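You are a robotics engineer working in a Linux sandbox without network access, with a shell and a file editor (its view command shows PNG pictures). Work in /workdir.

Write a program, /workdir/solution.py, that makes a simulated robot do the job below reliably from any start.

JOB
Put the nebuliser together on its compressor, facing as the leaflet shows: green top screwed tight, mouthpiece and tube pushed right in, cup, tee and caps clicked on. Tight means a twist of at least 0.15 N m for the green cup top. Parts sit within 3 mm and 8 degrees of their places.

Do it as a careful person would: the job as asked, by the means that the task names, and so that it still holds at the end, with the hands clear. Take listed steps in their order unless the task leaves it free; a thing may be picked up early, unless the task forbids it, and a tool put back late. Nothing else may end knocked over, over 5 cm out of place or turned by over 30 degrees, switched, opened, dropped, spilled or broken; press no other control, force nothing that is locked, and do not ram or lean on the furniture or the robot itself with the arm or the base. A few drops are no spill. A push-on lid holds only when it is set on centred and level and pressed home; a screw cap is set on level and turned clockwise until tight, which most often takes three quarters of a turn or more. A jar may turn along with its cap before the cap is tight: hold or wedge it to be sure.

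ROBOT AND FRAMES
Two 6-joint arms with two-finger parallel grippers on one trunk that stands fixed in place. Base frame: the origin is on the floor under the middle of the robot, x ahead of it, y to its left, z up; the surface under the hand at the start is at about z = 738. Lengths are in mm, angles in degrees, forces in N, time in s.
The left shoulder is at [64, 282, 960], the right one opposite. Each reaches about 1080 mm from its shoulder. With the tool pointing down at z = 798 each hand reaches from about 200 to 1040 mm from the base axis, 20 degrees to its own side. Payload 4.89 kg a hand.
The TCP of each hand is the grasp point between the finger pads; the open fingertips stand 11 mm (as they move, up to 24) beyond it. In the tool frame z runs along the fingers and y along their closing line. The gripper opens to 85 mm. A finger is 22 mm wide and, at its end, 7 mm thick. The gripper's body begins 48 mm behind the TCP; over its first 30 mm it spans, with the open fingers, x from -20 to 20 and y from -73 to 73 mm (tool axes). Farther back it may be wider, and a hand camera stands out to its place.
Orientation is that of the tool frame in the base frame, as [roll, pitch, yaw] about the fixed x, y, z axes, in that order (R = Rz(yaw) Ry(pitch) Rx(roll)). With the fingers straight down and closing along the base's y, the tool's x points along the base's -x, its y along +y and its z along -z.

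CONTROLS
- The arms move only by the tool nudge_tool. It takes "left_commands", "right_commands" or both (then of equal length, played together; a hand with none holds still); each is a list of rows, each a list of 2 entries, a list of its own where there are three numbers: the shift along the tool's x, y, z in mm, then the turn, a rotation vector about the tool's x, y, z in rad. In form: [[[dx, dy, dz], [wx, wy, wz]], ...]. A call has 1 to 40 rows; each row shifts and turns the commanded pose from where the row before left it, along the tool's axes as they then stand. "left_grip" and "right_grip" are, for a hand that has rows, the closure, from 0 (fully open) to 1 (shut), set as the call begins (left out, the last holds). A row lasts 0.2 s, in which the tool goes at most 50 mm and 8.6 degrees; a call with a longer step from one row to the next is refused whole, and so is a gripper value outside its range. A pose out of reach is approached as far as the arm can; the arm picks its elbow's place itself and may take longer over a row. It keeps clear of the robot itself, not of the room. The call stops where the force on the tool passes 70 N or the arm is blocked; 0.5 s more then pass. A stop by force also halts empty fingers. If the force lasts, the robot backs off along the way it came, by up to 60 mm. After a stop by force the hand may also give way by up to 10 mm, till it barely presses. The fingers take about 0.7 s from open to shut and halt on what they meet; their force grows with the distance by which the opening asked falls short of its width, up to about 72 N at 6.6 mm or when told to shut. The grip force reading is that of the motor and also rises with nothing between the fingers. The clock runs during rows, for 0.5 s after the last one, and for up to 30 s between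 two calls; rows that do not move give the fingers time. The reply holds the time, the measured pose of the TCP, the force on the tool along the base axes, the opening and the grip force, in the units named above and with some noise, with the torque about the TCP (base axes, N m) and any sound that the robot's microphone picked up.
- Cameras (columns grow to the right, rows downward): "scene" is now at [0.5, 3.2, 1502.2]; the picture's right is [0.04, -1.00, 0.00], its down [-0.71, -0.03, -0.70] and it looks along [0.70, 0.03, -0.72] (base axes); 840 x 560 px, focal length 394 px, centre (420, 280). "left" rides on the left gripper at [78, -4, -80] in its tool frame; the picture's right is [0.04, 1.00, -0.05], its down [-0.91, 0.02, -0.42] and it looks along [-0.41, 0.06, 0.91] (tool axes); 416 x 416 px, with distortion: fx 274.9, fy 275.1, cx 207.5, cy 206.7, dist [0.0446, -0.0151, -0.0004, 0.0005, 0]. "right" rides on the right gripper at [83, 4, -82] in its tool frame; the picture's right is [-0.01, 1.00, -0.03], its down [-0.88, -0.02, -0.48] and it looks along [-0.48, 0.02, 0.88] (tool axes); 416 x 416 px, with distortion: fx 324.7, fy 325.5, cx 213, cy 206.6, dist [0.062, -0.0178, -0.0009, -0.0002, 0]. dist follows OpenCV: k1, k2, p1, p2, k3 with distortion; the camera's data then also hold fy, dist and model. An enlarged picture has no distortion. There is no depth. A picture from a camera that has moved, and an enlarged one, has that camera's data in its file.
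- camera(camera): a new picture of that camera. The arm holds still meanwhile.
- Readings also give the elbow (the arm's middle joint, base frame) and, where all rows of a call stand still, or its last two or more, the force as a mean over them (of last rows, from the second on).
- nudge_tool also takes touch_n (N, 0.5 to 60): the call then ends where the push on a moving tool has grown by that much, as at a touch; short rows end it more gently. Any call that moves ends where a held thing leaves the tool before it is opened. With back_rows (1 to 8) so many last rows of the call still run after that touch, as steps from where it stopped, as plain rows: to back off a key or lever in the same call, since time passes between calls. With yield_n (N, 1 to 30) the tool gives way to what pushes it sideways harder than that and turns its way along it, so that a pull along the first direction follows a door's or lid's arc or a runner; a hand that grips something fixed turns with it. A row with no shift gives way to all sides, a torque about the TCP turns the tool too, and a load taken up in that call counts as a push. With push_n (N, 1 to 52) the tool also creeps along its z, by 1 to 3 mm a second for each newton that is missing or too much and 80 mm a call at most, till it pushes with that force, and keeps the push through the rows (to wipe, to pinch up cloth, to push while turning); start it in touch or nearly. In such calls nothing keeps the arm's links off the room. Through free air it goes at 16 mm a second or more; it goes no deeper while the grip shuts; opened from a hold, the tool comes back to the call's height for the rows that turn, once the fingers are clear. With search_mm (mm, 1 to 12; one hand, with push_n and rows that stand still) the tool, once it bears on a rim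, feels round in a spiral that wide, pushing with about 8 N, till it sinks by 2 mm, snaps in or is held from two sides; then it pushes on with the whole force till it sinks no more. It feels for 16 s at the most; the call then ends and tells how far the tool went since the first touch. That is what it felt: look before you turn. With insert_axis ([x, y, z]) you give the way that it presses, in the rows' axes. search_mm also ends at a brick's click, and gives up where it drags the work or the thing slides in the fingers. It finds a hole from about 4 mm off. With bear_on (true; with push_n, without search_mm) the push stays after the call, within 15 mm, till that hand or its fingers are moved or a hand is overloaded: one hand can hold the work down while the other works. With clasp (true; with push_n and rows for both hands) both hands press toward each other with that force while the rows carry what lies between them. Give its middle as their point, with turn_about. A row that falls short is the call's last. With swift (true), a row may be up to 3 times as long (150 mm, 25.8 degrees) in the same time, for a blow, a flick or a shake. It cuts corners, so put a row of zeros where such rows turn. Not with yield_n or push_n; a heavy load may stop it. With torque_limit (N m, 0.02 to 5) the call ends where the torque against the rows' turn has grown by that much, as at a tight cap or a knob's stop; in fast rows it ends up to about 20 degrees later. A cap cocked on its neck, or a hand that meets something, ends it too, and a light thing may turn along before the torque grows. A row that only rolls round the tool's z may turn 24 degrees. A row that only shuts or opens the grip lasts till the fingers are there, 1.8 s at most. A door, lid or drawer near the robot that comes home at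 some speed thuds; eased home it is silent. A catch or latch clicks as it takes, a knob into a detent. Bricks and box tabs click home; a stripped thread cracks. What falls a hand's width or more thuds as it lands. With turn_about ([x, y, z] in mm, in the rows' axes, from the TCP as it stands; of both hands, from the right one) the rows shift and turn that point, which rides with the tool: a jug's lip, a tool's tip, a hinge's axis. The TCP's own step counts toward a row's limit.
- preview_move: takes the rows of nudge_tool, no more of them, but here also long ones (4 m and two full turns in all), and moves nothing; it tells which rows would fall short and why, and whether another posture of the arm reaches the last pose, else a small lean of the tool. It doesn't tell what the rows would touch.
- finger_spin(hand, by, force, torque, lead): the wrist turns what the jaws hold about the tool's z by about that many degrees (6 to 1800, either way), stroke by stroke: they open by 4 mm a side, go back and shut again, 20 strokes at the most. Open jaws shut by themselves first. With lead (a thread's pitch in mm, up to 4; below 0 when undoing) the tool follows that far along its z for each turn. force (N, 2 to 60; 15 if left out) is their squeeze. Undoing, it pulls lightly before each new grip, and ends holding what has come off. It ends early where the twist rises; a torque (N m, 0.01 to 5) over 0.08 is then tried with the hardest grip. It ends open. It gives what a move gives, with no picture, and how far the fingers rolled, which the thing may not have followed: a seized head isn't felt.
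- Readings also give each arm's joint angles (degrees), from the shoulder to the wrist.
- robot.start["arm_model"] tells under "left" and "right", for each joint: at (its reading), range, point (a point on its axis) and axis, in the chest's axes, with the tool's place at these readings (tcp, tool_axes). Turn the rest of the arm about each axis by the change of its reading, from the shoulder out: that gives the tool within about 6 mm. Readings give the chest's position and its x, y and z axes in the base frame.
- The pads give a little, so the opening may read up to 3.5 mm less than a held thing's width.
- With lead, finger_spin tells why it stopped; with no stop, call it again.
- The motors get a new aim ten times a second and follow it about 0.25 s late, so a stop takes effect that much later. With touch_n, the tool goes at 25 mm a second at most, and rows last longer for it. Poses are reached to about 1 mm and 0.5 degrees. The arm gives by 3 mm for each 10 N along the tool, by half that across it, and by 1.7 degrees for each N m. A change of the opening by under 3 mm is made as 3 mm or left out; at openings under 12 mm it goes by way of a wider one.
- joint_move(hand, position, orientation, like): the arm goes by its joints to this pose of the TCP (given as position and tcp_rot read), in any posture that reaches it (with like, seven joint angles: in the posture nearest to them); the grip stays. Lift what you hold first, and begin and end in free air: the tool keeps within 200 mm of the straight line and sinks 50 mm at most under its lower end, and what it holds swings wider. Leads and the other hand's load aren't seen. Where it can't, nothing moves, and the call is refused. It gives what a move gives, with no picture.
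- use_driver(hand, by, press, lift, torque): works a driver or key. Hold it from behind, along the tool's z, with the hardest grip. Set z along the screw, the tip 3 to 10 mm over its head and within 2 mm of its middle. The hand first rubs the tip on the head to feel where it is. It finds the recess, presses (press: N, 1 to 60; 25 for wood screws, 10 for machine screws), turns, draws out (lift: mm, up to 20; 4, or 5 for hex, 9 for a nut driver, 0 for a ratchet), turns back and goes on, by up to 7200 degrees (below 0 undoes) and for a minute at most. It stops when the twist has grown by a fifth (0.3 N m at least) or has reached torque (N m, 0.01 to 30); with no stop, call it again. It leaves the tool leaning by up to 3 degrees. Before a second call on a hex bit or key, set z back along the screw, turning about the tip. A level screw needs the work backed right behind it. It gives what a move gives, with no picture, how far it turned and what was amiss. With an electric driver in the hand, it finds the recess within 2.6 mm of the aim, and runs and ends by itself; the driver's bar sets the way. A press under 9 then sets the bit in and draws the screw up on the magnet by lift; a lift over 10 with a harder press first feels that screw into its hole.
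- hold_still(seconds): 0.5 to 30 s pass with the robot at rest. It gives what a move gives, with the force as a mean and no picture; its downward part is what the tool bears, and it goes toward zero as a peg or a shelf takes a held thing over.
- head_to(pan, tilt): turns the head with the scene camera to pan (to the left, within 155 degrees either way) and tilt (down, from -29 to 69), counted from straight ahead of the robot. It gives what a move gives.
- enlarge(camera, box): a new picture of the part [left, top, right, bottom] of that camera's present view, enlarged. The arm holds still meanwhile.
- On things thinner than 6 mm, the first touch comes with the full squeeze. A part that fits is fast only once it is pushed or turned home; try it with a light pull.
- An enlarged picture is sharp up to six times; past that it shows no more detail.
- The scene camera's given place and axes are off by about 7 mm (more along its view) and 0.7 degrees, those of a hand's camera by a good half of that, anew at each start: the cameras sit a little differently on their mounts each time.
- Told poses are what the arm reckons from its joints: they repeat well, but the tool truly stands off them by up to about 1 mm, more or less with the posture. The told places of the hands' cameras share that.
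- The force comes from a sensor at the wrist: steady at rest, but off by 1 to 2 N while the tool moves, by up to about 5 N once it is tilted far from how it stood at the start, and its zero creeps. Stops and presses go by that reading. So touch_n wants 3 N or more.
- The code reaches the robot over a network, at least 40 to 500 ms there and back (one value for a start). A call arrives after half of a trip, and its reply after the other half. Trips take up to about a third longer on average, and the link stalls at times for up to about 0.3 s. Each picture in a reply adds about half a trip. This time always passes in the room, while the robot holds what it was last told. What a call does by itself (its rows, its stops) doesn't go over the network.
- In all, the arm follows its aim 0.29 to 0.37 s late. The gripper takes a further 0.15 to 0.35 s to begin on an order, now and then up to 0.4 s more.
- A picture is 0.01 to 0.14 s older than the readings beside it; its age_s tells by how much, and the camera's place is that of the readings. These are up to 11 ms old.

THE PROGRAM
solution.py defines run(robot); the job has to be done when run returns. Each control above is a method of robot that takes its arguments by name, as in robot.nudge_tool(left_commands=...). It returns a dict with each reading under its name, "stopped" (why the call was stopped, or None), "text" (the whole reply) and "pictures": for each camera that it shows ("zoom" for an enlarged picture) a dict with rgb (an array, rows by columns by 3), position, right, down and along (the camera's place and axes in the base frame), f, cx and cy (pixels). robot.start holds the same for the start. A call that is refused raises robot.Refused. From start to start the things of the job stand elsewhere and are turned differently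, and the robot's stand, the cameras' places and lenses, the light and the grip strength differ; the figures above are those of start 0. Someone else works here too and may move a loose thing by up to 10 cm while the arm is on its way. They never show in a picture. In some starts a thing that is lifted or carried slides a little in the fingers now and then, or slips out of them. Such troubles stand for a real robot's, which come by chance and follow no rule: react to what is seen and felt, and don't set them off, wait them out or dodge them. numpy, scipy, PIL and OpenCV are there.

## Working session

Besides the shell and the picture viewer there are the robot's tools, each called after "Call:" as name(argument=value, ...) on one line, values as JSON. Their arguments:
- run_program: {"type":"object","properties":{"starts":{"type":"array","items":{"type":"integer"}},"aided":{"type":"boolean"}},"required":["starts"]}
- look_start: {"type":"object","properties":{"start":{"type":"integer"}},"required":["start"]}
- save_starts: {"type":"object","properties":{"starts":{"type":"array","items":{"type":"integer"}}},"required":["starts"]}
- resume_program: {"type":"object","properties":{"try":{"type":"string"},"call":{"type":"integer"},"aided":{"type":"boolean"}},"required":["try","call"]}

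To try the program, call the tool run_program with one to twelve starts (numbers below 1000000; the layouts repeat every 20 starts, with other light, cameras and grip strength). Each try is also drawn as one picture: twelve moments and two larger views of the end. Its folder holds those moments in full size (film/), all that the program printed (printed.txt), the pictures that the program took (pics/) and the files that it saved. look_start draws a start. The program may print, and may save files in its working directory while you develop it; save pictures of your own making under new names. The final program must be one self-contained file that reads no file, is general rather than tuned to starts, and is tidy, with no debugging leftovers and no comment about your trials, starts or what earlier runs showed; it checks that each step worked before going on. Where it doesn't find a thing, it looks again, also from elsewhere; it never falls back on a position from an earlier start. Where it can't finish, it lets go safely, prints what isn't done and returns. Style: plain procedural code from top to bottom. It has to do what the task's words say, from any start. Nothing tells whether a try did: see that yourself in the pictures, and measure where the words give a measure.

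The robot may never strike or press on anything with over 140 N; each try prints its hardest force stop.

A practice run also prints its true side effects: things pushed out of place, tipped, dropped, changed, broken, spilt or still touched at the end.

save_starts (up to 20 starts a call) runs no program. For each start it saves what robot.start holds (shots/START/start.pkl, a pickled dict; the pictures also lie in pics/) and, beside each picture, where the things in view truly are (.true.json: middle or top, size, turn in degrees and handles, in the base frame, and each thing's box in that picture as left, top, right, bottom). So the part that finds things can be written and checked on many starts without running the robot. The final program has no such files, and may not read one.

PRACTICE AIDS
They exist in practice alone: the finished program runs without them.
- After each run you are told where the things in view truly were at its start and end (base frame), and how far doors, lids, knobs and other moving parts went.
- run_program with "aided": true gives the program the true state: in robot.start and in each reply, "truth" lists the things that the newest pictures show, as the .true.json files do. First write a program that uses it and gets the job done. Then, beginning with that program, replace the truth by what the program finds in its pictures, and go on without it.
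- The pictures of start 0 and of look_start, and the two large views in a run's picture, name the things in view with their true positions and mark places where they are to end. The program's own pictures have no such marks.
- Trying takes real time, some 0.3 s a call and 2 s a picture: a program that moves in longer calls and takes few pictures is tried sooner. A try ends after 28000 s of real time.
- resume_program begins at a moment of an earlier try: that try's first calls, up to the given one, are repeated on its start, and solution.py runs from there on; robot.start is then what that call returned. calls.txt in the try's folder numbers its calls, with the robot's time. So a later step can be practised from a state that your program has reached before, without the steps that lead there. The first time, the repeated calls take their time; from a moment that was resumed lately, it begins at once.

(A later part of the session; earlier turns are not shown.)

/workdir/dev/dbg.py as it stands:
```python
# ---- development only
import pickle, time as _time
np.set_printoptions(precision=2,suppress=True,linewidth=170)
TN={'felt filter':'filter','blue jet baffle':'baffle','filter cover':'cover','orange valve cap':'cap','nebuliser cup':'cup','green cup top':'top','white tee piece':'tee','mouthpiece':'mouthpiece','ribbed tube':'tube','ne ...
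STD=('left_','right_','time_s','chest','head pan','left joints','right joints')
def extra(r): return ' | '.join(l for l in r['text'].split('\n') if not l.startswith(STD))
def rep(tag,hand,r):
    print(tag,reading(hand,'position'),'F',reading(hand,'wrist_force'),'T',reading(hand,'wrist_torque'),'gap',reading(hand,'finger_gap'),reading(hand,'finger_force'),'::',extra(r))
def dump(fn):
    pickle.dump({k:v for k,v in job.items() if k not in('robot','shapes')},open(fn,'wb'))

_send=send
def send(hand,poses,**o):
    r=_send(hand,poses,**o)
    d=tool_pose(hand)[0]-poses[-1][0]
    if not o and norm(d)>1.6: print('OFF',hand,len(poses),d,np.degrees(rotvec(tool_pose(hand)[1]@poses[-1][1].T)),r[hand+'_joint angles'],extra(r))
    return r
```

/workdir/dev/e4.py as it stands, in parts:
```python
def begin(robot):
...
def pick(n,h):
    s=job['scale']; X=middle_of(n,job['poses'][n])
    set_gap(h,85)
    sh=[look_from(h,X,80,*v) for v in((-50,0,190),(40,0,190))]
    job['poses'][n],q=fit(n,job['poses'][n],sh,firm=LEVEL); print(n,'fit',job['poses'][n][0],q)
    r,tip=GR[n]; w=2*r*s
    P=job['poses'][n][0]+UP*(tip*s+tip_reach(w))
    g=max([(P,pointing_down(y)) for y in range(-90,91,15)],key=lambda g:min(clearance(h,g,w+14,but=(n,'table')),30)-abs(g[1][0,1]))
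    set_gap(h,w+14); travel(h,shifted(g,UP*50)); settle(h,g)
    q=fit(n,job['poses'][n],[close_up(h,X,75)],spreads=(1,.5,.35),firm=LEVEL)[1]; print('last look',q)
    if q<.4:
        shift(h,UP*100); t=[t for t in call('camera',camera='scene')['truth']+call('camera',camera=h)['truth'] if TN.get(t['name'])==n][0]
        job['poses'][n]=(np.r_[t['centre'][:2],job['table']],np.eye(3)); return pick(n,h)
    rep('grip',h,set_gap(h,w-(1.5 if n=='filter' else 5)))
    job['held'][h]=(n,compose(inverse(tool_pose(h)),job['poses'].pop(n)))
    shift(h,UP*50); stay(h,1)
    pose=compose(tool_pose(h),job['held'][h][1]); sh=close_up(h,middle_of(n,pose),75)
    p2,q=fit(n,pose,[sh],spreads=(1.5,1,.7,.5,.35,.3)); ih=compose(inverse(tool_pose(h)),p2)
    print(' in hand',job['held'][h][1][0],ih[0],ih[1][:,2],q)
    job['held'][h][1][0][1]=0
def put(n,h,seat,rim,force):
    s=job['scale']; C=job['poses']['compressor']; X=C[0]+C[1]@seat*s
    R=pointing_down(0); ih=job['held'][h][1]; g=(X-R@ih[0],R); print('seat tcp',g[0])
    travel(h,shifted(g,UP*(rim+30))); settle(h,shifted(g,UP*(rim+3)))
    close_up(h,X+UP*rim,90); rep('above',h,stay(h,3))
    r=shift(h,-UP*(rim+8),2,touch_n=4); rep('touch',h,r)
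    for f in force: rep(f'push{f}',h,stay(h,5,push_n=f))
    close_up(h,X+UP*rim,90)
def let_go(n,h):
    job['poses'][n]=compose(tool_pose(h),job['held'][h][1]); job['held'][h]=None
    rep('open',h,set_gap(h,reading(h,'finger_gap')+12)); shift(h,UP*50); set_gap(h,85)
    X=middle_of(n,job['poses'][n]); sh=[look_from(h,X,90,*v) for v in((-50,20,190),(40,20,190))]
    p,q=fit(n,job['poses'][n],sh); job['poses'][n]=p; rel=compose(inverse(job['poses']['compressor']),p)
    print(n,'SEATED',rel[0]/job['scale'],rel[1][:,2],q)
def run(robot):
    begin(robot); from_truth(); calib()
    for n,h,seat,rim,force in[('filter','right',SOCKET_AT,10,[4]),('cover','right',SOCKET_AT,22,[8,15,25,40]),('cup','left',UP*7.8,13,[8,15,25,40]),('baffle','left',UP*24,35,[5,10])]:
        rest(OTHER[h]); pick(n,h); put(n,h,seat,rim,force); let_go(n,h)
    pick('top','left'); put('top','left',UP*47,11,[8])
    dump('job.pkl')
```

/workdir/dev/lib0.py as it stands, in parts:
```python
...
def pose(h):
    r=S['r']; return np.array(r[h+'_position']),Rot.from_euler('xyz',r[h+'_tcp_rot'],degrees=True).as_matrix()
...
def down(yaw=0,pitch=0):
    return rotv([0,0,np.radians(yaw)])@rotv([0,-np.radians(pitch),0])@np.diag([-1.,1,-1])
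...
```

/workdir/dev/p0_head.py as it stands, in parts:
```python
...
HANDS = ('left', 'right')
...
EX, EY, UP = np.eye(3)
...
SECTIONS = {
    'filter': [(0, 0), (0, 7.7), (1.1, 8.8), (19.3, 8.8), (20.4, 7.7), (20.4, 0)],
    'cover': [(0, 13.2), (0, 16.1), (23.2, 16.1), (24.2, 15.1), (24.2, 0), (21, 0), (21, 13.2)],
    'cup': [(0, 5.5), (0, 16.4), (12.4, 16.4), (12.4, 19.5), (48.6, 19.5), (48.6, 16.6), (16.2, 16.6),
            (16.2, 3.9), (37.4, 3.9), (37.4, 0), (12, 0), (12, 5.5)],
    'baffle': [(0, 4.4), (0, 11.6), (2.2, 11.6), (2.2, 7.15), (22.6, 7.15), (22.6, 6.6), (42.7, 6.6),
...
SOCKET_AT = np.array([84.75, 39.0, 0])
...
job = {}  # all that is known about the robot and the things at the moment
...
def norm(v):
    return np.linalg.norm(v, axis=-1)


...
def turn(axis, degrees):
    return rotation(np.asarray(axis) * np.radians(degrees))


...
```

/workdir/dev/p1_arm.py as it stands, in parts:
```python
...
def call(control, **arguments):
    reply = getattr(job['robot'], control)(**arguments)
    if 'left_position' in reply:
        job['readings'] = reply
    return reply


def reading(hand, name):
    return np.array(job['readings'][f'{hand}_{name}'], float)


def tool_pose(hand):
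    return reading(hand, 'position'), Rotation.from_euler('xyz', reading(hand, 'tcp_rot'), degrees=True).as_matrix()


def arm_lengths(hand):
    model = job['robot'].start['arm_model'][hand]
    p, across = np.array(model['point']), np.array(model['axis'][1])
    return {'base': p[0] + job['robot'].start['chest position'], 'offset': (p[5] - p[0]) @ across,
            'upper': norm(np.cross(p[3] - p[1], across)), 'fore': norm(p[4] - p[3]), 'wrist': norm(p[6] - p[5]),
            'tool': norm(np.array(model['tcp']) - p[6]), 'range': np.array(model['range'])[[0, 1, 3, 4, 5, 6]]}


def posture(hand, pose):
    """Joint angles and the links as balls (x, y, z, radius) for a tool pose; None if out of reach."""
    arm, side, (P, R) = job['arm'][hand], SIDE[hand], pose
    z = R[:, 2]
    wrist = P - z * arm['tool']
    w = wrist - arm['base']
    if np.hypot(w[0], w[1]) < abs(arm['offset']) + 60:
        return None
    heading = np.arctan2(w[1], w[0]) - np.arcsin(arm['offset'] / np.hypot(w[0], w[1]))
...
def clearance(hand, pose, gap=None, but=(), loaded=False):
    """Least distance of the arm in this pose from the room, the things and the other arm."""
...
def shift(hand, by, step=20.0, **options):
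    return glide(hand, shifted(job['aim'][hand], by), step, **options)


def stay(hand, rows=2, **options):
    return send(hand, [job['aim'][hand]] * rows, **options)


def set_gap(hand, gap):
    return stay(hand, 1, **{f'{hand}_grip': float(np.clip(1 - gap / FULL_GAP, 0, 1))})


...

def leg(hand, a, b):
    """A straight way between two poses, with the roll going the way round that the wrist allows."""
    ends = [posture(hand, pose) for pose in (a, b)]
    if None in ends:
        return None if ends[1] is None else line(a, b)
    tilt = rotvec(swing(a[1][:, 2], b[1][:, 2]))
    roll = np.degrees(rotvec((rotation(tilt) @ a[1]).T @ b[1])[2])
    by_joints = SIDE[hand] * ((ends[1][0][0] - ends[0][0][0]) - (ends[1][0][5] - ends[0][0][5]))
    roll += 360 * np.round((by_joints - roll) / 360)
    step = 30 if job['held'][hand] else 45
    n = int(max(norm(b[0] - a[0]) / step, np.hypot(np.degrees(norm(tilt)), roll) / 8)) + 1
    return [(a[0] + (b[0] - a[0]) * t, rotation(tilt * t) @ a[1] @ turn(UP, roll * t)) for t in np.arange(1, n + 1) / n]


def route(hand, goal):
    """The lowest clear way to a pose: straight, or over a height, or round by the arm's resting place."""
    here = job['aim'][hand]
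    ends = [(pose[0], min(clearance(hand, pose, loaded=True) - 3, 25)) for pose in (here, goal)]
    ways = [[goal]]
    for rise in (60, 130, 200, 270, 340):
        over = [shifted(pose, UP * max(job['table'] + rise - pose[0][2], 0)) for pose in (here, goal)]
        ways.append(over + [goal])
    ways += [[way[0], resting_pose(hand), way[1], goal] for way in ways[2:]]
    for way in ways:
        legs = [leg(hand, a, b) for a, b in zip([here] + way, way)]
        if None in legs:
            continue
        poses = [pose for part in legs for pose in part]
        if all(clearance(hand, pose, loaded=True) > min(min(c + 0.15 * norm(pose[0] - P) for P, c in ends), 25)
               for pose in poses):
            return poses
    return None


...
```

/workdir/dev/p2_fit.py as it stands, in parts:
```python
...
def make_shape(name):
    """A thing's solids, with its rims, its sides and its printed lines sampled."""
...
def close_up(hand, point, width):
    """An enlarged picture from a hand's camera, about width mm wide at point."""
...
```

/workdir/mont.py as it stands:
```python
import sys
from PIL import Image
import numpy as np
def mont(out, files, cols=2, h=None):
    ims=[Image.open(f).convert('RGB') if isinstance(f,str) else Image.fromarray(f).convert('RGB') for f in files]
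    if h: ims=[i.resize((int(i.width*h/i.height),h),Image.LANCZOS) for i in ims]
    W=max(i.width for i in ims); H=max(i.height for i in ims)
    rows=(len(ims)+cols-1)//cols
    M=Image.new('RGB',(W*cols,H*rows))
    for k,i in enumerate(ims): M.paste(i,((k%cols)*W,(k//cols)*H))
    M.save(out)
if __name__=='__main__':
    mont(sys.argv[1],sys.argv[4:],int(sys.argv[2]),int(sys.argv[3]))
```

Call:
run_program(starts=[2], aided=true)

```text
start 2: the program crashed; ended at 88 s after 65 calls; force stops 0; side effects: none; picture: runs/007_start2/film.png
truly, at the start (base frame, mm): nebuliser compressor middle [647.0, -8.0, 791.0], turned 143.0 degrees; felt filter middle [587.0, -193.0, 754.0], turned -42.0 degrees; blue jet baffle middle [506.0, 406.0, 767.0], turned -29.0 degrees; mouthpiece middle [708.0, -248.0, 762.0], turned -95.0 degrees; ribbed tube middle [860.0, -153.0, 757.0], turned 153.0 degrees; filter cover middle [879.0, 35.0, 756.0], turned -10.0 degrees; nebuliser cup middle [527.0, 139.0, 769.0], turned -82.0 degrees; green cup top middle [541.0, 256.0, 763.0], turned 28.0 degrees; white tee piece middle [661.0, 212.0, 758.0], turned -58.0 degrees; orange valve cap middle [859.0, 242.0, 749.0], turned -177.0 degrees; drying rack middle [736.0, -282.0, 751.0], turned -95.0 degrees
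truly, at the end (base frame, mm): nebuliser compressor middle [647.0, -8.0, 791.0], turned 143.0 degrees; blue jet baffle middle [506.0, 406.0, 767.0], turned -29.0 degrees; ribbed tube middle [860.0, -153.0, 757.0], turned 153.0 degrees; filter cover middle [879.0, 35.0, 756.0], turned -10.0 degrees; nebuliser cup middle [527.0, 139.0, 769.0], turned -82.0 degrees; green cup top middle [541.0, 256.0, 763.0], turned 28.0 degrees; white tee piece middle [661.0, 212.0, 758.0], turned -58.0 degrees; orange valve cap middle [859.0, 242.0, 749.0], turned -177.0 degrees; nebuliser leaflet middle [1006.0, 26.0, 873.0], turned -87.0 degrees; drying rack middle [736.0, -282.0, 751.0], turned -95.0 degrees
cal 0.6901471791193637 1.0775686492746317 {'left': array([ 3.83,  0.25,  0.7 ,  0.01, -0.01, -0.  ]), 'right': array([-1.83, -1.79, -1.6 ,  0.01,  0.01,  0.  ]), 'scene': array([0., 0., 0., 0., 0., 0.])} [670.35 -20.08 818.07]
filter fit [ 586.36 -193.4   742.9 ] 0.7877915685567433
last look 0.7840885647571446
grip [ 586.  -193.4  778.2] F [ 0.4 -0.5  0.7] T [0.07 0.05 0.01] gap 17.5 2.9 :: 
 in hand [-0.29 -0.07 35.3 ] [ 2.    0.65 32.32] [ 0.01 -0.09 -1.  ] 0.2303696984479409
seat tcp [571.79   1.14 853.37]
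above [571.8   1.  866.8] F [ 0.2 -0.4  0.5] T [0.05 0.02 0.01] gap 17.2 0.0 :: 
touch [571.6   1.1 852.8] F [ 0.  -0.1  1.4] T [ 0.07 -0.02  0.02] gap 17.2 0.0 :: stopped in row 10 (right hand): the force on the tool changed by as much as was asked; the commanded pose now lies on the row's line, as far along as the tool got
push4 [571.6   1.1 852.8] F [-0.5 -0.5  3.3] T [ 0.02 -0.02  0.03] gap 17.2 0.2 :: 
open [571.7   1.  851.6] F [-0.1  0.   0.9] T [0.01 0.   0.02] gap 29.0 0.1 :: 
filter SEATED [84.91 40.66 -6.27] [ 0.   -0.2   0.98] 0.5552328756566559
OFF right 13 [-16.77  -5.89   1.4 ] [ 1.17 -0.28  5.04] [21.4, 80.0, 0.0, 1.9, 82.6, 88.9, 37.3] right hand out of reach, approached as far as the arm can: row 13 (row 13: joint 3 at its end (1 is at the shoulder); short by 18.0 mm and 5.0 degrees)
OFF right 1 [-15.67  -5.89   0.2 ] [ 1.26 -0.32  4.54] [21.3, 80.5, 0.0, 1.2, 82.4, 88.9, 37.7] right hand out of reach, approached as far as the arm can: row 1 (row 1: joint 3 at its end (1 is at the shoulder); short by 17.0 mm and 5.0 degrees)
Traceback (most recent call last):
  File "solution.py", line 676, in run
    rest(OTHER[h]); pick(n,h); put(n,h,seat,rim,force); let_go(n,h)
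                    ~~~~^^^^^
  File "solution.py", line 642, in pick
    sh=[look_from(h,X,80,*v) for v in((-50,0,190),(40,0,190))]
        ~~~~~~~~~^^^^^^^^^^^
  File "solution.py", line 561, in look_from
    travel(hand, pose)
    ~~~~~~^^^^^^^^^^^^
  File "solution.py", line 354, in travel
    raise Setback(f'the {hand} hand fell short')
<run_path>.Setback: the right hand fell short
```

```bash
cd /workdir; ls runs/007_start2/pics/*zoom.png | tail -8 | tr '\n' ' '; python3 mont.py /tmp/a.png 6 260 $(ls runs/007_start2/pics/*zoom.png | tail -6); sed -n 38,52p runs/007_start2/calls.txt | tr '\n' ';'
```

```text
runs/007_start2/pics/038_zoom.png runs/007_start2/pics/042_zoom.png runs/007_start2/pics/048_zoom.png runs/007_start2/pics/053_zoom.png runs/007_start2/pics/059_zoom.png runs/007_start2/pics/064_zoom.png runs/007_start2/pics/071_zoom.png runs/007_start2/pics/075_zoom.png 38 55.6 s nudge_tool;39 56.6 s nudge_tool;40 56.6 s enlarge;41 58.0 s nudge_tool;42 59.3 s nudge_tool;43 59.9 s nudge_tool;44 59.9 s enlarge;45 62.7 s nudge_tool;46 63.8 s nudge_tool;47 64.7 s nudge_tool;48 65.7 s nudge_tool;49 65.7 s enlarge;50 67.1 s nudge_tool;51 69.8 s nudge_tool;52 71.5 s nudge_tool;
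```

View /tmp/a.png

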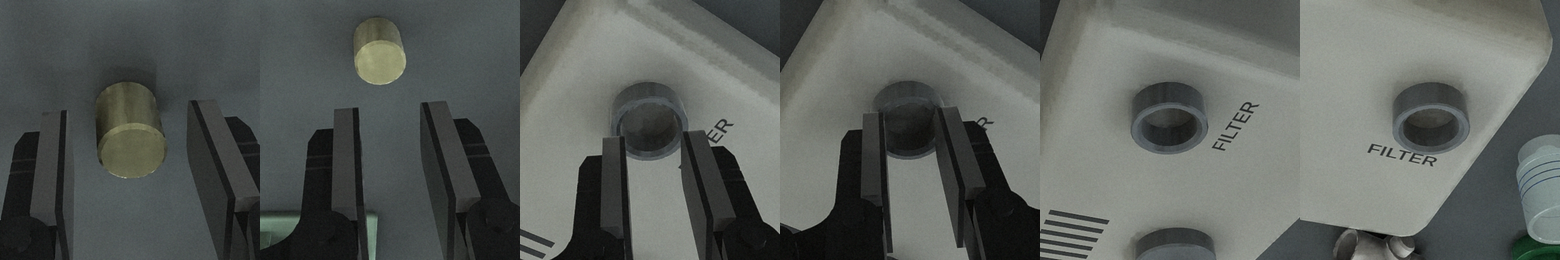

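```bash
cd /workdir; python3 - <<'E'
s=open('dev/p1_arm.py').read()
a=s.index("    p, across = np.array(model['point'])"); b=s.index("def posture")
s=s[:a]+"""    p, axis = np.array(model['point']), np.array(model['axis'])
    return {'base': p[0] + job['robot'].start['chest position'], 'offset': (p[5] - p[0]) @ axis[1],
            'upper': norm(np.cross(p[3] - p[1], axis[1])), 'fore': norm(p[4] - p[3]),
            'wrist': abs((p[6] - p[5]) @ axis[5]), 'tool': abs((model['tcp'] - p[5]) @ axis[6]),
            'range': np.array(model['range'])[[0, 1, 3, 4, 5, 6]]}


"""+s[b:]
open('dev/p1_arm.py','w').write(s)
s=open('dev/e4.py').read()
s=s.replace("(1.5 if n=='filter' else 5)","(4 if n=='filter' else 5)")
open('dev/e4.py','w').write(s)
E
cat dev/p0_head.py dev/p1_arm.py dev/p2_fit.py dev/dbg.py dev/e4.py > solution.py
python3 - <<'E'
import pickle,types,sys
sys.path.insert(0,'/workdir')
from solution import *
for s in(0,5):
    r=types.SimpleNamespace(start=pickle.load(open(f'/workdir/shots/{s}/start.pkl','rb')))
    begin(r)
    for h in HANDS: print(posture(h,tool_pose(h))[0],r.start[h+'_joint angles'])
print({k:v for k,v in job['arm']['left'].items() if k!='range'})
E
```

```text
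[ -1.45  -0.9  101.34 100.44  90.    -1.45] [-1.5, -0.9, 0.0, 101.3, 100.4, 90.0, -1.5]
[ 12.88   4.54  98.67 103.21  90.    12.88] [12.9, 4.6, 0.0, 98.6, 103.2, 90.0, 12.9]
[ -1.58  -2.82 100.11  97.29  90.    -1.58] [-1.6, -2.9, 0.0, 100.1, 97.3, 90.0, -1.6]
[17.08  7.99 87.98 95.97 90.   17.08] [17.1, 8.0, 0.0, 88.0, 96.1, 90.0, 17.1]
{'base': array([ 59.9, 420. , 960. ]), 'offset': np.float64(-133.94696000000002), 'upper': np.float64(425.0277672081315), 'fore': np.float64(392.016058344553), 'wrist': np.float64(99.95564000000003), 'tool': np.float64(241.97846)}
```

Call:
run_program(starts=[2], aided=true)

```text
start 2: the program crashed; ended at 94 s after 71 calls; force stops 0; side effects: none; picture: runs/008_start2/film.png
truly, at the start (base frame, mm): nebuliser compressor middle [647.0, -8.0, 791.0], turned 143.0 degrees; felt filter middle [587.0, -193.0, 754.0], turned -42.0 degrees; blue jet baffle middle [506.0, 406.0, 767.0], turned -29.0 degrees; mouthpiece middle [708.0, -248.0, 762.0], turned -95.0 degrees; ribbed tube middle [860.0, -153.0, 757.0], turned 153.0 degrees; filter cover middle [879.0, 35.0, 756.0], turned -10.0 degrees; nebuliser cup middle [527.0, 139.0, 769.0], turned -82.0 degrees; green cup top middle [541.0, 256.0, 763.0], turned 28.0 degrees; white tee piece middle [661.0, 212.0, 758.0], turned -58.0 degrees; orange valve cap middle [859.0, 242.0, 749.0], turned -177.0 degrees; drying rack middle [736.0, -282.0, 751.0], turned -95.0 degrees
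truly, at the end (base frame, mm): nebuliser compressor middle [647.0, -8.0, 791.0], turned 143.0 degrees; felt filter middle [573.0, 1.0, 829.0], turned -42.0 degrees; blue jet baffle middle [506.0, 406.0, 767.0], turned -29.0 degrees; ribbed tube middle [860.0, -153.0, 757.0], turned 153.0 degrees; filter cover middle [879.0, 35.0, 756.0], turned -10.0 degrees; nebuliser cup middle [527.0, 139.0, 769.0], turned -82.0 degrees; green cup top middle [541.0, 256.0, 763.0], turned 28.0 degrees; white tee piece middle [661.0, 212.0, 758.0], turned -58.0 degrees; orange valve cap middle [859.0, 242.0, 749.0], turned -177.0 degrees; nebuliser leaflet middle [1006.0, 26.0, 873.0], turned -87.0 degrees
cal 0.6745330782595005 1.0768350999348142 {'left': array([ 3.59,  0.73,  0.53,  0.01, -0.01, -0.  ]), 'right': array([-1.39, -1.57, -1.72,  0.01,  0.  ,  0.  ]), 'scene': array([0., 0., 0., 0., 0., 0.])} [670.33 -20.13 818.35]
filter fit [ 586.52 -193.32  742.97] 0.7853092780901169
last look 0.7862654682301171
grip [ 586.3 -193.   778.2] F [ 0.  -0.4  0.4] T [0.06 0.   0.01] gap 16.8 6.8 :: 
 in hand [-0.22 -0.38 35.23] [-2.75  0.49 38.68] [ 0.01 -0.02 -1.  ] 0.6671779874356987
seat tcp [571.93   1.11 853.58]
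above [572.2   1.  866.5] F [ 0.2 -0.7  0.6] T [0.11 0.01 0.03] gap 16.8 6.6 :: 
touch [572.3   1.1 853.9] F [-0.3 -0.3  1.1] T [ 0.07 -0.04  0.02] gap 16.8 6.5 :: stopped in row 10 (right hand): the force on the tool changed by as much as was asked; the commanded pose now lies on the row's line, as far along as the tool got
push4 [572.3   1.1 853.9] F [-0.4 -0.6  3. ] T [ 0.06 -0.02  0.02] gap 16.8 7.9 :: 
open [572.2   0.9 852.4] F [ 0.2 -0.6  0.3] T [0.08 0.02 0.01] gap 28.7 0.1 :: 
OFF right 3 [-0.4 -0.3 -1.8] [0. 0. 0.] [27.7, 28.8, 0.0, 89.9, 118.8, 90.0, 27.7] 
OFF right 1 [-0.36 -0.48 -1.65] [-0.11 -0.08 -0.05] [36.1, 24.1, 0.0, 102.9, 141.0, 104.6, 44.9] 
filter SEATED [84.13 38.64  0.2 ] [0.03 0.01 1.  ] 0.6187394973700372
OFF right 11 [-0.25 -0.59 -2.  ] [-0.1   0.1  -0.17] [22.9, 66.3, 0.0, 33.7, 108.9, 94.1, 23.7] 
cover fit [878.59  35.44 742.82] 0.7498207254276796
Traceback (most recent call last):
  File "solution.py", line 677, in run
    rest(OTHER[h]); pick(n,h); put(n,h,seat,rim,force); let_go(n,h)
                    ~~~~^^^^^
  File "solution.py", line 648, in pick
    set_gap(h,w+14); travel(h,shifted(g,UP*50)); settle(h,g)
                     ~~~~~~^^^^^^^^^^^^^^^^^^^^
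  File "solution.py", line 349, in travel
    raise Setback(f'no clear way for the {hand} hand')
<run_path>.Setback: no clear way for the right hand
```

```bash
cd /workdir; sed -i "s/('cover','right'/('cover','left'/" dev/e4.py; sed -i "s/norm(d)>1.6/norm(d)>2.5/" dev/dbg.py; cat dev/p0_head.py dev/p1_arm.py dev/p2_fit.py dev/dbg.py dev/e4.py > solution.py
```

```text
(no output)
```

Call:
run_program(starts=[2], aided=true)

```text
start 2: the program crashed; ended at 213 s after 161 calls; force stops 0; side effects: nb jet is still touched; picture: runs/009_start2/film.png
truly, at the start (base frame, mm): nebuliser compressor middle [647.0, -8.0, 791.0], turned 143.0 degrees; felt filter middle [587.0, -193.0, 754.0], turned -42.0 degrees; blue jet baffle middle [506.0, 406.0, 767.0], turned -29.0 degrees; mouthpiece middle [708.0, -248.0, 762.0], turned -95.0 degrees; ribbed tube middle [860.0, -153.0, 757.0], turned 153.0 degrees; filter cover middle [879.0, 35.0, 756.0], turned -10.0 degrees; nebuliser cup middle [527.0, 139.0, 769.0], turned -82.0 degrees; green cup top middle [541.0, 256.0, 763.0], turned 28.0 degrees; white tee piece middle [661.0, 212.0, 758.0], turned -58.0 degrees; orange valve cap middle [859.0, 242.0, 749.0], turned -177.0 degrees; drying rack middle [736.0, -282.0, 751.0], turned -95.0 degrees
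truly, at the end (base frame, mm): nebuliser compressor middle [647.0, -8.0, 791.0], turned 143.0 degrees; blue jet baffle middle [506.0, 406.0, 817.0], turned -29.0 degrees; mouthpiece middle [708.0, -248.0, 762.0], turned -95.0 degrees; ribbed tube middle [860.0, -153.0, 757.0], turned 153.0 degrees; filter cover middle [572.0, 1.0, 831.0], turned -11.0 degrees; nebuliser cup middle [670.0, -20.0, 854.0], turned -82.0 degrees; green cup top middle [541.0, 256.0, 763.0], turned 28.0 degrees; white tee piece middle [661.0, 212.0, 758.0], turned -58.0 degrees; orange valve cap middle [859.0, 242.0, 749.0], turned -177.0 degrees
 [ 0.  -0.2  0.4] T [ 0.04 -0.01  0.03] gap 45.9 0.1 :: 
OFF left 3 [  0.2   0.9 -17. ] [-0.1  0.4 -0. ] [27.4, 30.1, 0.0, 91.3, 121.4, 89.8, 27.6] 
cover SEATED [84.36 39.18 -0.06] [ 0.01 -0.    1.  ] 0.753033778943245
cup fit [527.54 138.57 741.72] 0.821947135942247
last look 0.7857945943328534
grip [527.2 138.4 787.9] F [-0.5 -0.7  2.8] T [-0.07  0.01 -0.02] gap 41.6 34.0 :: 
 in hand [-0.02  0.08 46.18] [-0.07  0.16 45.85] [-0.   -0.01 -1.  ] 0.7024812750346526
seat tcp [670.28 -20.07 873.03]
above [670.5 -19.7 888.8] F [-0.2 -0.3 -0.2] T [ 0.06 -0.05  0.01] gap 41.6 33.6 :: 
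touch [670.3 -20.2 874.5] F [ 0.1 -0.6  1.3] T [ 0.04 -0.02  0.01] gap 41.6 32.9 :: stopped in row 11 (left hand): the force on the tool changed by as much as was asked; the commanded pose now lies on the row's line, as far along as the tool got
push8 [670.4 -20.4 874.2] F [-1.3  0.3  7.8] T [0.01 0.01 0.01] gap 41.6 33.8 :: 
push15 [670.2 -20.1 873.3] F [-4.2 -0.5 15.5] T [-0.06 -0.04  0.  ] gap 41.6 33.7 :: heard: snap
push25 [670.2 -20.2 873.3] F [-5.2  3.1 24.6] T [ 0.    0.09 -0.04] gap 41.6 34.0 :: 
push40 [671.1 -20.2 867.9] F [-5.6  4.  33.2] T [ 0.12  0.11 -0.17] gap 41.6 34.7 :: 
open [671.  -20.2 867.9] F [ 0.2 -0.1  0. ] T [-0.01  0.01  0.01] gap 53.5 0.1 :: 
OFF left 3 [ -0.4   0.4 -16.7] [-0.1  0.3  0.3] [25.5, 40.2, 0.0, 71.0, 111.4, 89.9, 25.5] 
cup SEATED [-0.34 -0.07  8.43] [0. 0. 1.] 0.7083606177581646
baffle fit [507.13 405.99 741.77] 0.8297570167561146
OFF left 1 [0.53 1.55 1.94] [0.15 0.05 0.  ] [-15.7, 14.9, 0.0, 131.3, 146.2, 90.1, -15.6] 
last look 0.8278014280530659
grip [507.7 405.8 802.1] F [-0.6 -0.1  0. ] T [ 0.01 -0.08  0.02] gap 13.9 39.5 :: 
 in hand [ 0.57  0.09 60.33] [ 0.99 -0.3  59.46] [-0.  0. -1.] 0.7893477667430085
seat tcp [670.87 -20.07 904.63]
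Traceback (most recent call last):
  File "solution.py", line 677, in run
    rest(OTHER[h]); pick(n,h); put(n,h,seat,rim,force); let_go(n,h)
                               ~~~^^^^^^^^^^^^^^^^^^^^
  File "solution.py", line 663, in put
    travel(h,shifted(g,UP*(rim+30))); settle(h,shifted(g,UP*(rim+3)))
    ~~~~~~^^^^^^^^^^^^^^^^^^^^^^^^^^
  File "solution.py", line 349, in travel
    raise Setback(f'no clear way for the {hand} hand')
<run_path>.Setback: no clear way for the left hand
```

```bash
cd /workdir; grep -A12 "cover fit" runs/009_start2/printed.txt | cut -c1-200
python3 - <<'E'
s=open('dev/e4.py').read()
s=s.replace("g=(X-R@ih[0],R); print","g=(X-R@ih[0],R); rim*=s; print").replace("UP*(rim+30)","UP*(rim+45)").replace("[8,15,25,40]","[8,15,22]").replace("UP*24,35","UP*24.6,22")
open('dev/e4.py','w').write(s)
E
cat dev/p0_head.py dev/p1_arm.py dev/p2_fit.py dev/dbg.py dev/e4.py > solution.py
```

```text
cover fit [878.78  35.34 742.59] 0.7676733707836457
last look 0.73414994150494
grip [879.   35.4 773.8] F [-0.2 -0.1  0.3] T [ 0.   -0.07  0.02] gap 34.0 32.4 :: 
 in hand [ 0.33 -0.17 31.21] [-0.22 -0.19 31.76] [ 0.01  0.01 -1.  ] 0.7702340251068074
seat tcp [572.44   1.26 849.66]
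OFF left 35 [ 0.26  0.74 -2.66] [ 0.1  0.2 -0.2] [27.5, 29.0, 0.0, 90.0, 118.8, 90.0, 27.3] 
above [572.2   1.  874.8] F [-0.1 -0.6  0.1] T [ 0.06 -0.04  0.03] gap 34.0 32.6 :: 
touch [573.2   0.9 850.9] F [-0.5 -0.7  1.5] T [ 0.07 -0.06  0.02] gap 34.0 33.2 :: stopped in row 15 (left hand): the force on the tool changed by as much as was asked; the commanded pose now lies on
push8 [573.2   0.9 850.7] F [-2.   0.3  7.2] T [ 0.11 -0.01  0.02] gap 34.0 33.7 :: 
push15 [573.2   0.8 850.6] F [-3.4  1.3 14.1] T [0.14 0.06 0.01] gap 34.0 33.4 :: 
push25 [572.5   0.9 849.5] F [-5.7  3.4 25.2] T [0.25 0.08 0.08] gap 34.0 33.6 :: heard: snap
push40 [572.6   1.  848.6] F [-7.9  5.  38.2] T [0.24 0.09 0.07] gap 34.0 32.8 :: 
open [572.6   1.  848.5] F [ 0.  -0.2  0.4] T [ 0.04 -0.01  0.03] gap 45.9 0.1 :: 
```

```bash
cd /workdir
python3 - <<'E'
s=open('dev/e4.py').read()
s=s.replace("""    close_up(h,X+UP*rim,90)
def let""","""    if n=='cover':
        rep('hold',h,call('hold_still',seconds=1)); rep('zero',h,stay(h,3))
        for i in range(4): rep('up2',h,call('nudge_tool',left_commands=[[[0,0,-2],[0,0,0]]]))
    if n=='cup':
        rep('open',h,set_gap(h,55));rep('hold',h,call('hold_still',seconds=1)); rep('zero',h,stay(h,3))
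        for i in range(2): rep('up2',h,call('nudge_tool',left_commands=[[[0,0,-2],[0,0,0]]]))
    close_up(h,X+UP*rim,90)
def let""")
s=s.replace("def run(robot):\n","def run(robot):\n    import sys; sys.stdout=open('log.txt','w',buffering=1)\n")
open('dev/e4.py','w').write(s)
E
cat dev/p0_head.py dev/p1_arm.py dev/p2_fit.py dev/dbg.py dev/e4.py > solution.py
```

```text
(no output)
```

Call:
run_program(starts=[2], aided=true)

```text
start 2: the program crashed; ended at 228 s after 176 calls; force stops 0; side effects: nb jet is still touched; picture: runs/010_start2/film.png
truly, at the start (base frame, mm): nebuliser compressor middle [647.0, -8.0, 791.0], turned 143.0 degrees; felt filter middle [587.0, -193.0, 754.0], turned -42.0 degrees; blue jet baffle middle [506.0, 406.0, 767.0], turned -29.0 degrees; mouthpiece middle [708.0, -248.0, 762.0], turned -95.0 degrees; ribbed tube middle [860.0, -153.0, 757.0], turned 153.0 degrees; filter cover middle [879.0, 35.0, 756.0], turned -10.0 degrees; nebuliser cup middle [527.0, 139.0, 769.0], turned -82.0 degrees; green cup top middle [541.0, 256.0, 763.0], turned 28.0 degrees; white tee piece middle [661.0, 212.0, 758.0], turned -58.0 degrees; orange valve cap middle [859.0, 242.0, 749.0], turned -177.0 degrees; drying rack middle [736.0, -282.0, 751.0], turned -95.0 degrees
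truly, at the end (base frame, mm): nebuliser compressor middle [647.0, -8.0, 791.0], turned 143.0 degrees; blue jet baffle middle [506.0, 407.0, 817.0], turned -29.0 degrees; mouthpiece middle [708.0, -248.0, 762.0], turned -95.0 degrees; ribbed tube middle [860.0, -153.0, 757.0], turned 153.0 degrees; filter cover middle [572.0, 1.0, 831.0], turned -11.0 degrees; nebuliser cup middle [670.0, -20.0, 854.0], turned -82.0 degrees; green cup top middle [541.0, 256.0, 763.0], turned 28.0 degrees; white tee piece middle [661.0, 212.0, 758.0], turned -58.0 degrees; orange valve cap middle [859.0, 242.0, 749.0], turned -177.0 degrees
Traceback (most recent call last):
  File "solution.py", line 684, in run
    rest(OTHER[h]); pick(n,h); put(n,h,seat,rim,force); let_go(n,h)
                               ~~~^^^^^^^^^^^^^^^^^^^^
  File "solution.py", line 663, in put
    travel(h,shifted(g,UP*(rim+45))); settle(h,shifted(g,UP*(rim+3)))
    ~~~~~~^^^^^^^^^^^^^^^^^^^^^^^^^^
  File "solution.py", line 349, in travel
    raise Setback(f'no clear way for the {hand} hand')
<run_path>.Setback: no clear way for the left hand
```

```bash
cd /workdir; sed -n '/cover fit/,$p' runs/010_start2/log.txt | cut -c1-130 | grep -v -e "last look" -e "fit" -e above
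```

```text
grip [877.9  34.9 774.3] F [ 0.3 -0.4  0.2] T [0.04 0.03 0.01] gap 34.0 32.8 :: 
 in hand [-0.64  0.47 31.49] [-1.44 -0.55 32.68] [ 0.01  0.   -1.  ] 0.7599689810454284
seat tcp [571.45   1.07 849.71]
touch [571.3   0.8 851.3] F [ 0.1 -0.6  1.4] T [ 0.06 -0.02  0.03] gap 34.0 33.0 :: stopped in row 15 (left hand): the force on th
push8 [571.7   0.6 851.2] F [-0.9  0.2  7.5] T [ 0.07 -0.02  0.04] gap 34.0 33.2 :: 
push15 [572.2   0.6 851.1] F [-3.3  1.6 14.2] T [0.13 0.03 0.04] gap 34.0 33.2 :: 
push22 [571.4   1.  850.3] F [-5.2  2.5 22.6] T [0.2  0.03 0.07] gap 34.0 33.4 :: heard: snap
hold [571.4   1.  850.3] F [-5.2  2.5 23.2] T [0.23 0.06 0.08] gap 34.0 32.8 :: 
zero [571.4   1.  850.3] F [-5.6  2.7 23.1] T [0.21 0.01 0.08] gap 34.0 33.0 :: 
up2 [571.4   1.  850.3] F [-4.6  2.2 18.6] T [ 0.15 -0.11  0.07] gap 34.0 32.7 :: 
up2 [571.4   1.  850.4] F [-3.1  1.9 14.4] T [ 0.06 -0.1   0.07] gap 34.0 32.8 :: 
up2 [571.5   1.  850.4] F [-2.5  1.3  9.8] T [-0.04 -0.11  0.09] gap 34.0 33.0 :: 
up2 [571.6   1.  850.4] F [-0.8  0.6  5. ] T [-0.04 -0.09  0.06] gap 34.0 32.0 :: 
open [571.5   1.1 850.4] F [-0.2 -0.5  0.4] T [ 0.05 -0.02  0.04] gap 45.9 0.2 :: 
cover SEATED [84.57 39.14  0.17] [ 0.01 -0.    1.  ] 0.7304524908783161
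grip [527.8 138.5 788.2] F [-0.3 -0.6  0. ] T [ 0.08 -0.06  0.02] gap 41.6 29.1 :: 
 in hand [ 0.32  0.05 46.16] [ 0.02 -0.18 46.04] [ 0.01 -0.   -1.  ] 0.7051341449042461
seat tcp [670.66 -20.16 872.79]
touch [671.2 -20.1 874.5] F [-0.5 -0.6  1. ] T [ 0.06 -0.07  0.01] gap 41.6 29.2 :: stopped in row 11 (left hand): the force on th
push8 [671.2 -20.3 874.3] F [-1.7 -0.1  8.4] T [ 0.11 -0.01  0.01] gap 41.6 29.9 :: 
push15 [671.2 -20.3 874.2] F [-3.   1.2 14.1] T [0.14 0.07 0.01] gap 41.6 29.1 :: 
push22 [670.9 -20.2 873.3] F [-5.1  2.2 21.9] T [ 0.27  0.09 -0.01] gap 41.6 28.9 :: heard: snap
open [670.9 -20.1 873.3] F [-0.4 -0.8  0.3] T [ 0.1  -0.08  0.  ] gap 55.4 0.1 :: 
hold [670.9 -20.2 873.4] F [-0.6 -0.8  0.3] T [ 0.09 -0.12  0.01] gap 55.4 0.1 :: 
zero [670.8 -20.2 873.4] F [-0.3 -0.6  0.2] T [ 0.08 -0.08  0.  ] gap 55.4 0.1 :: 
up2 [670.8 -20.2 864.7] F [-0.3 -0.3  0.1] T [ 0.04 -0.06  0.01] gap 55.4 0.1 :: 
up2 [670.8 -20.5 866.7] F [-0.5 -0.3  0.1] T [ 0.03 -0.07  0.  ] gap 55.4 0.1 :: 
open [670.8 -20.5 866.8] F [-0.3  0.  -0.1] T [-0.02 -0.04 -0.01] gap 67.7 0.1 :: 
cup SEATED [0.03 0.16 7.57] [-0.01 -0.01  1.  ] 0.4733066517151716
grip [507.9 406.9 801.6] F [-0.1 -0.2  0.2] T [ 0.02 -0.02  0.02] gap 13.9 40.4 :: 
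 in hand [ 0.66 -0.38 60.16] [ 1.69  0.34 59.29] [-0.01 -0.01 -1.  ] 0.7905732854146608
seat tcp [671.   -20.16 904.89]
```

```bash
cd /workdir
python3 - <<'E'
s=open('dev/p1_arm.py').read()
s=s.replace("min(clearance(hand, pose, loaded=True) - 3, 25))","min(clearance(hand, pose, loaded=True) - 3, 10))").replace("c + 0.15 * norm(pose[0] - P)","c + 0.15 * norm((pose[0] - P)[:2])")
s=s.replace('''def leg(hand''','''def ease(hand, axis):
    """Draw back against axis till the tool hardly presses."""
    for _ in range(5):
        push = -reading(hand, 'wrist_force') @ axis
        if push < 3:
            break
        shift(hand, -axis * 0.36 * push, 4)
    job['aim'][hand] = tool_pose(hand)


def leg(hand''')
open('dev/p1_arm.py','w').write(s)
s=open('dev/e4.py').read()
a=s.index("    if n=='cover':"); b=s.index("    close_up(h,X+UP*rim,90)\ndef let")
s=s[:a]+"    if n!='top': ease(h,-UP)\n"+s[b:]
s=s.replace("    dump('job.pkl')","""    dump('job.pkl'); h='left'
    for i in range(5):
        P,R=job['aim'][h]
        rep('turn',h,send(h,[(P,R@turn(UP,5*k)) for k in range(1,7)],push_n=8,torque_limit=.25)); print(S_(h))
    close_up(h,P-UP*30,100)
def S_(h): return job['readings'][h+'_tcp_rot'],job['readings'][h+'_joint angles']
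""")
open('dev/e4.py','w').write(s)
E
cat dev/p0_head.py dev/p1_arm.py dev/p2_fit.py dev/dbg.py dev/e4.py > solution.py
```

```text
(no output)
```

Call:
run_program(starts=[2], aided=true)

```text
start 2: the program ran to its end; ended at 292 s after 226 calls; force stops 0; side effects: nb top is still touched; picture: runs/011_start2/film.png
truly, at the start (base frame, mm): nebuliser compressor middle [647.0, -8.0, 791.0], turned 143.0 degrees; felt filter middle [587.0, -193.0, 754.0], turned -42.0 degrees; blue jet baffle middle [506.0, 406.0, 767.0], turned -29.0 degrees; mouthpiece middle [708.0, -248.0, 762.0], turned -95.0 degrees; ribbed tube middle [860.0, -153.0, 757.0], turned 153.0 degrees; filter cover middle [879.0, 35.0, 756.0], turned -10.0 degrees; nebuliser cup middle [527.0, 139.0, 769.0], turned -82.0 degrees; green cup top middle [541.0, 256.0, 763.0], turned 28.0 degrees; white tee piece middle [661.0, 212.0, 758.0], turned -58.0 degrees; orange valve cap middle [859.0, 242.0, 749.0], turned -177.0 degrees; drying rack middle [736.0, -282.0, 751.0], turned -95.0 degrees
truly, at the end (base frame, mm): nebuliser compressor middle [646.0, -8.0, 791.0], turned 143.0 degrees; blue jet baffle middle [670.0, -21.0, 870.0], turned -33.0 degrees; mouthpiece middle [708.0, -248.0, 762.0], turned -95.0 degrees; ribbed tube middle [860.0, -153.0, 757.0], turned 153.0 degrees; filter cover middle [572.0, 1.0, 831.0], turned -11.0 degrees; nebuliser cup middle [670.0, -20.0, 854.0], turned -82.0 degrees; green cup top middle [670.0, -20.0, 893.0], turned -122.0 degrees; white tee piece middle [661.0, 212.0, 758.0], turned -58.0 degrees; orange valve cap middle [859.0, 242.0, 749.0], turned -177.0 degrees; drying rack middle [736.0, -282.0,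 751.0], turned -95.0 degrees; nebuliser leaflet middle [1006.0, 26.0, 873.0], turned -87.0 degrees
```

```bash
cd /workdir; sed -n '/baffle fit/,$p' runs/011_start2/log.txt | cut -c1-230 | grep -v -e "last look" -e "fit" -e above; tail -12 runs/011_start2/calls.txt | tr '\n' ';'
```

```text
grip [507.  405.4 802.6] F [-0.2 -0.2  0.3] T [ 0.   -0.05  0.02] gap 13.9 40.0 :: 
 in hand [ 0.09  0.09 59.86] [ 0.26  0.02 60.49] [ 0.    0.01 -1.  ] 0.8041959740830505
seat tcp [670.43 -20.21 904.69]
OFF left 16 [-1.43 -0.99 -2.77] [0.2 0.  0. ] [25.7, 37.3, 0.0, 65.2, 102.4, 90.2, 25.7] 
touch [670.5 -20.5 906.8] F [-0.7  0.   1.3] T [ 0.05 -0.07  0.01] gap 13.9 39.4 :: stopped in row 15 (left hand): the force on the tool changed by as much as was asked; the commanded pose now lies on the row's line, as far along 
push5 [670.5 -20.6 906.8] F [-1.  -0.1  4.4] T [ 0.13 -0.04  0.01] gap 13.9 39.7 :: 
push10 [670.6 -20.8 906.8] F [-1.8  0.5 10.1] T [0.13 0.02 0.01] gap 13.9 40.0 :: 
OFF left 1 [ 0.    0.   -3.64] [-0.  -0.1 -0. ] [25.5, 40.0, 0.0, 70.4, 110.5, 89.9, 25.5] 
open [670.5 -20.8 905.9] F [-0.4 -0.1  0.1] T [ 0.01 -0.06  0.01] gap 25.7 0.1 :: 
baffle SEATED [-0.09  0.41 25.33] [-0.  0.  1.] 0.6074533023257936
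grip [540.8 256.1 766. ] F [-0.7 -0.4  0.4] T [ 0.06 -0.1   0.01] gap 50.5 41.6 :: 
 in hand [-0.18 -0.22 22.92] [-0.74 -0.31 23.33] [ 0.01  0.   -1.  ] 0.8084074007844549
seat tcp [670.16 -20.21 891.86]
touch [670.3 -20.4 897.6] F [-0.4 -0.1  1.3] T [ 0.08 -0.09  0.02] gap 50.5 41.1 :: stopped in row 7 (left hand): the force on the tool changed by as much as was asked; the commanded pose now lies on the row's line, as far along a
push8 [670.3 -20.4 897.6] F [-1.3  0.6  6.6] T [ 0.1  -0.03  0.02] gap 50.5 41.6 :: 
turn [670.3 -20.5 897.3] F [-2.   0.6  8.4] T [ 0.07 -0.05  0.05] gap 50.5 42.1 :: 
([-180.0, 0.1, 150.3], [25.6, 40.5, 0.0, 71.1, 111.7, 90.0, -4.1])
turn [670.3 -20.5 897.1] F [-1.2  0.4  6.3] T [0.09 0.01 0.04] gap 50.5 42.1 :: 
([180.0, 0.1, 120.2], [25.6, 40.5, 0.0, 71.1, 111.7, 90.0, -34.2])
turn [670.5 -20.4 896.7] F [-2.1  0.6  8.3] T [ 0.09 -0.08  0.03] gap 50.5 41.7 :: 
([-180.0, 0.1, 90.3], [25.5, 40.5, 0.0, 71.1, 111.7, 89.9, -64.1])
turn [670.5 -20.4 896.4] F [-1.8  0.6  8.5] T [ 0.14 -0.01  0.03] gap 50.5 42.1 :: 
([180.0, 0.1, 60.4], [25.5, 40.5, 0.0, 71.1, 111.6, 89.9, -94.0])
turn [670.5 -20.4 896.2] F [-1.4  0.3  6.3] T [ 0.11 -0.03  0.04] gap 50.5 41.8 :: 
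([180.0, 0.1, 30.4], [25.5, 40.6, 0.0, 71.1, 111.6, 89.9, -124.0])
215 277.3 s nudge_tool;216 277.4 s enlarge;217 278.7 s nudge_tool;218 280.6 s nudge_tool;219 282.4 s nudge_tool;220 282.4 s enlarge;221 284.4 s nudge_tool;222 286.3 s nudge_tool;223 288.3 s nudge_tool;224 290.2 s nudge_tool;225 292.1 s nudge_tool;226 292.2 s enlarge;
```

```bash
cd /workdir; cat >> dev/dbg.py <<'E'
def resume(robot,fn):
    import sys; sys.stdout=open('log.txt','w',buffering=1)
    job.update(pickle.load(open(fn,'rb'))); job['robot']=robot
    job['shapes'] = {name: make_shape(name) for name in [*SECTIONS, 'compressor']}
    call('hold_still',seconds=.5); job['aim']={h:tool_pose(h) for h in HANDS}
E
cat > dev/e5.py <<'E'
def run(robot):
    resume(robot,'/workdir/runs/011_start2/job.pkl'); h='left'
    done=False
    for stroke in range(4):
        ease(h,-UP); set_gap(h,62); P,R=job['aim'][h]
        send(h,[(P,R@turn(UP,-20*k)) for k in range(1,13)]); rep('grip',h,set_gap(h,44))
        for i in range(8):
            P,R=job['aim'][h]
            r=send(h,[(P,R@turn(UP,3*k)) for k in range(1,11)],push_n=8,torque_limit=.25); rep('turn',h,r); print(S_(h)[0])
            if r['stopped']: done=True; break
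        if done: break
    rep('hold',h,call('hold_still',seconds=1))
    print([(t['name'],t['centre'],t['yaw']) for t in call('camera',camera='scene')['truth'] if 'nebuliser c' in t['name'] or 'top' in t['name']])
    for i in range(4):
        P,R=job['aim'][h]
        rep('more',h,send(h,[(P,R@turn(UP,1.5))]*3)); print(S_(h)[0])
    print([(t['name'],t['centre'],t['yaw']) for t in call('camera',camera='scene')['truth'] if 'nebuliser c' in t['name'] or 'top' in t['name']])
    ease(h,-UP); let_go('top',h); dump('job.pkl')
E
cat dev/p0_head.py dev/p1_arm.py dev/p2_fit.py dev/dbg.py dev/e4.py dev/e5.py > solution.py
```

```text
(no output)
```

Call:
resume_program(try="011_start2", call=225, aided=true)

```text
start 2: the program ran to its end; ended at 361 s after 39 calls; force stops 0; side effects: none; picture: runs/012_start2/film.png
truly, at the start (base frame, mm): nebuliser compressor middle [647.0, -8.0, 791.0], turned 143.0 degrees; felt filter middle [587.0, -193.0, 754.0], turned -42.0 degrees; blue jet baffle middle [506.0, 406.0, 767.0], turned -29.0 degrees; mouthpiece middle [708.0, -248.0, 762.0], turned -95.0 degrees; ribbed tube middle [860.0, -153.0, 757.0], turned 153.0 degrees; filter cover middle [879.0, 35.0, 756.0], turned -10.0 degrees; nebuliser cup middle [527.0, 139.0, 769.0], turned -82.0 degrees; green cup top middle [541.0, 256.0, 763.0], turned 28.0 degrees; white tee piece middle [661.0, 212.0, 758.0], turned -58.0 degrees; orange valve cap middle [859.0, 242.0, 749.0], turned -177.0 degrees; drying rack middle [736.0, -282.0, 751.0], turned -95.0 degrees
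truly, at the end (base frame, mm): nebuliser compressor middle [646.0, -8.0, 791.0], turned 143.0 degrees; blue jet baffle middle [670.0, -21.0, 870.0], turned -33.0 degrees; mouthpiece middle [708.0, -248.0, 762.0], turned -95.0 degrees; ribbed tube middle [860.0, -153.0, 757.0], turned 153.0 degrees; filter cover middle [572.0, 1.0, 831.0], turned -11.0 degrees; nebuliser cup middle [670.0, -20.0, 854.0], turned -82.0 degrees; green cup top middle [670.0, -20.0, 890.0], turned -127.0 degrees; white tee piece middle [661.0, 212.0, 758.0], turned -58.0 degrees; orange valve cap middle [859.0, 242.0, 749.0], turned -177.0 degrees; drying rack middle [736.0, -282.0, 751.0], turned -95.0 degrees; nebuliser leaflet middle [1006.0, 26.0, 873.0], turned -87.0 degrees
```

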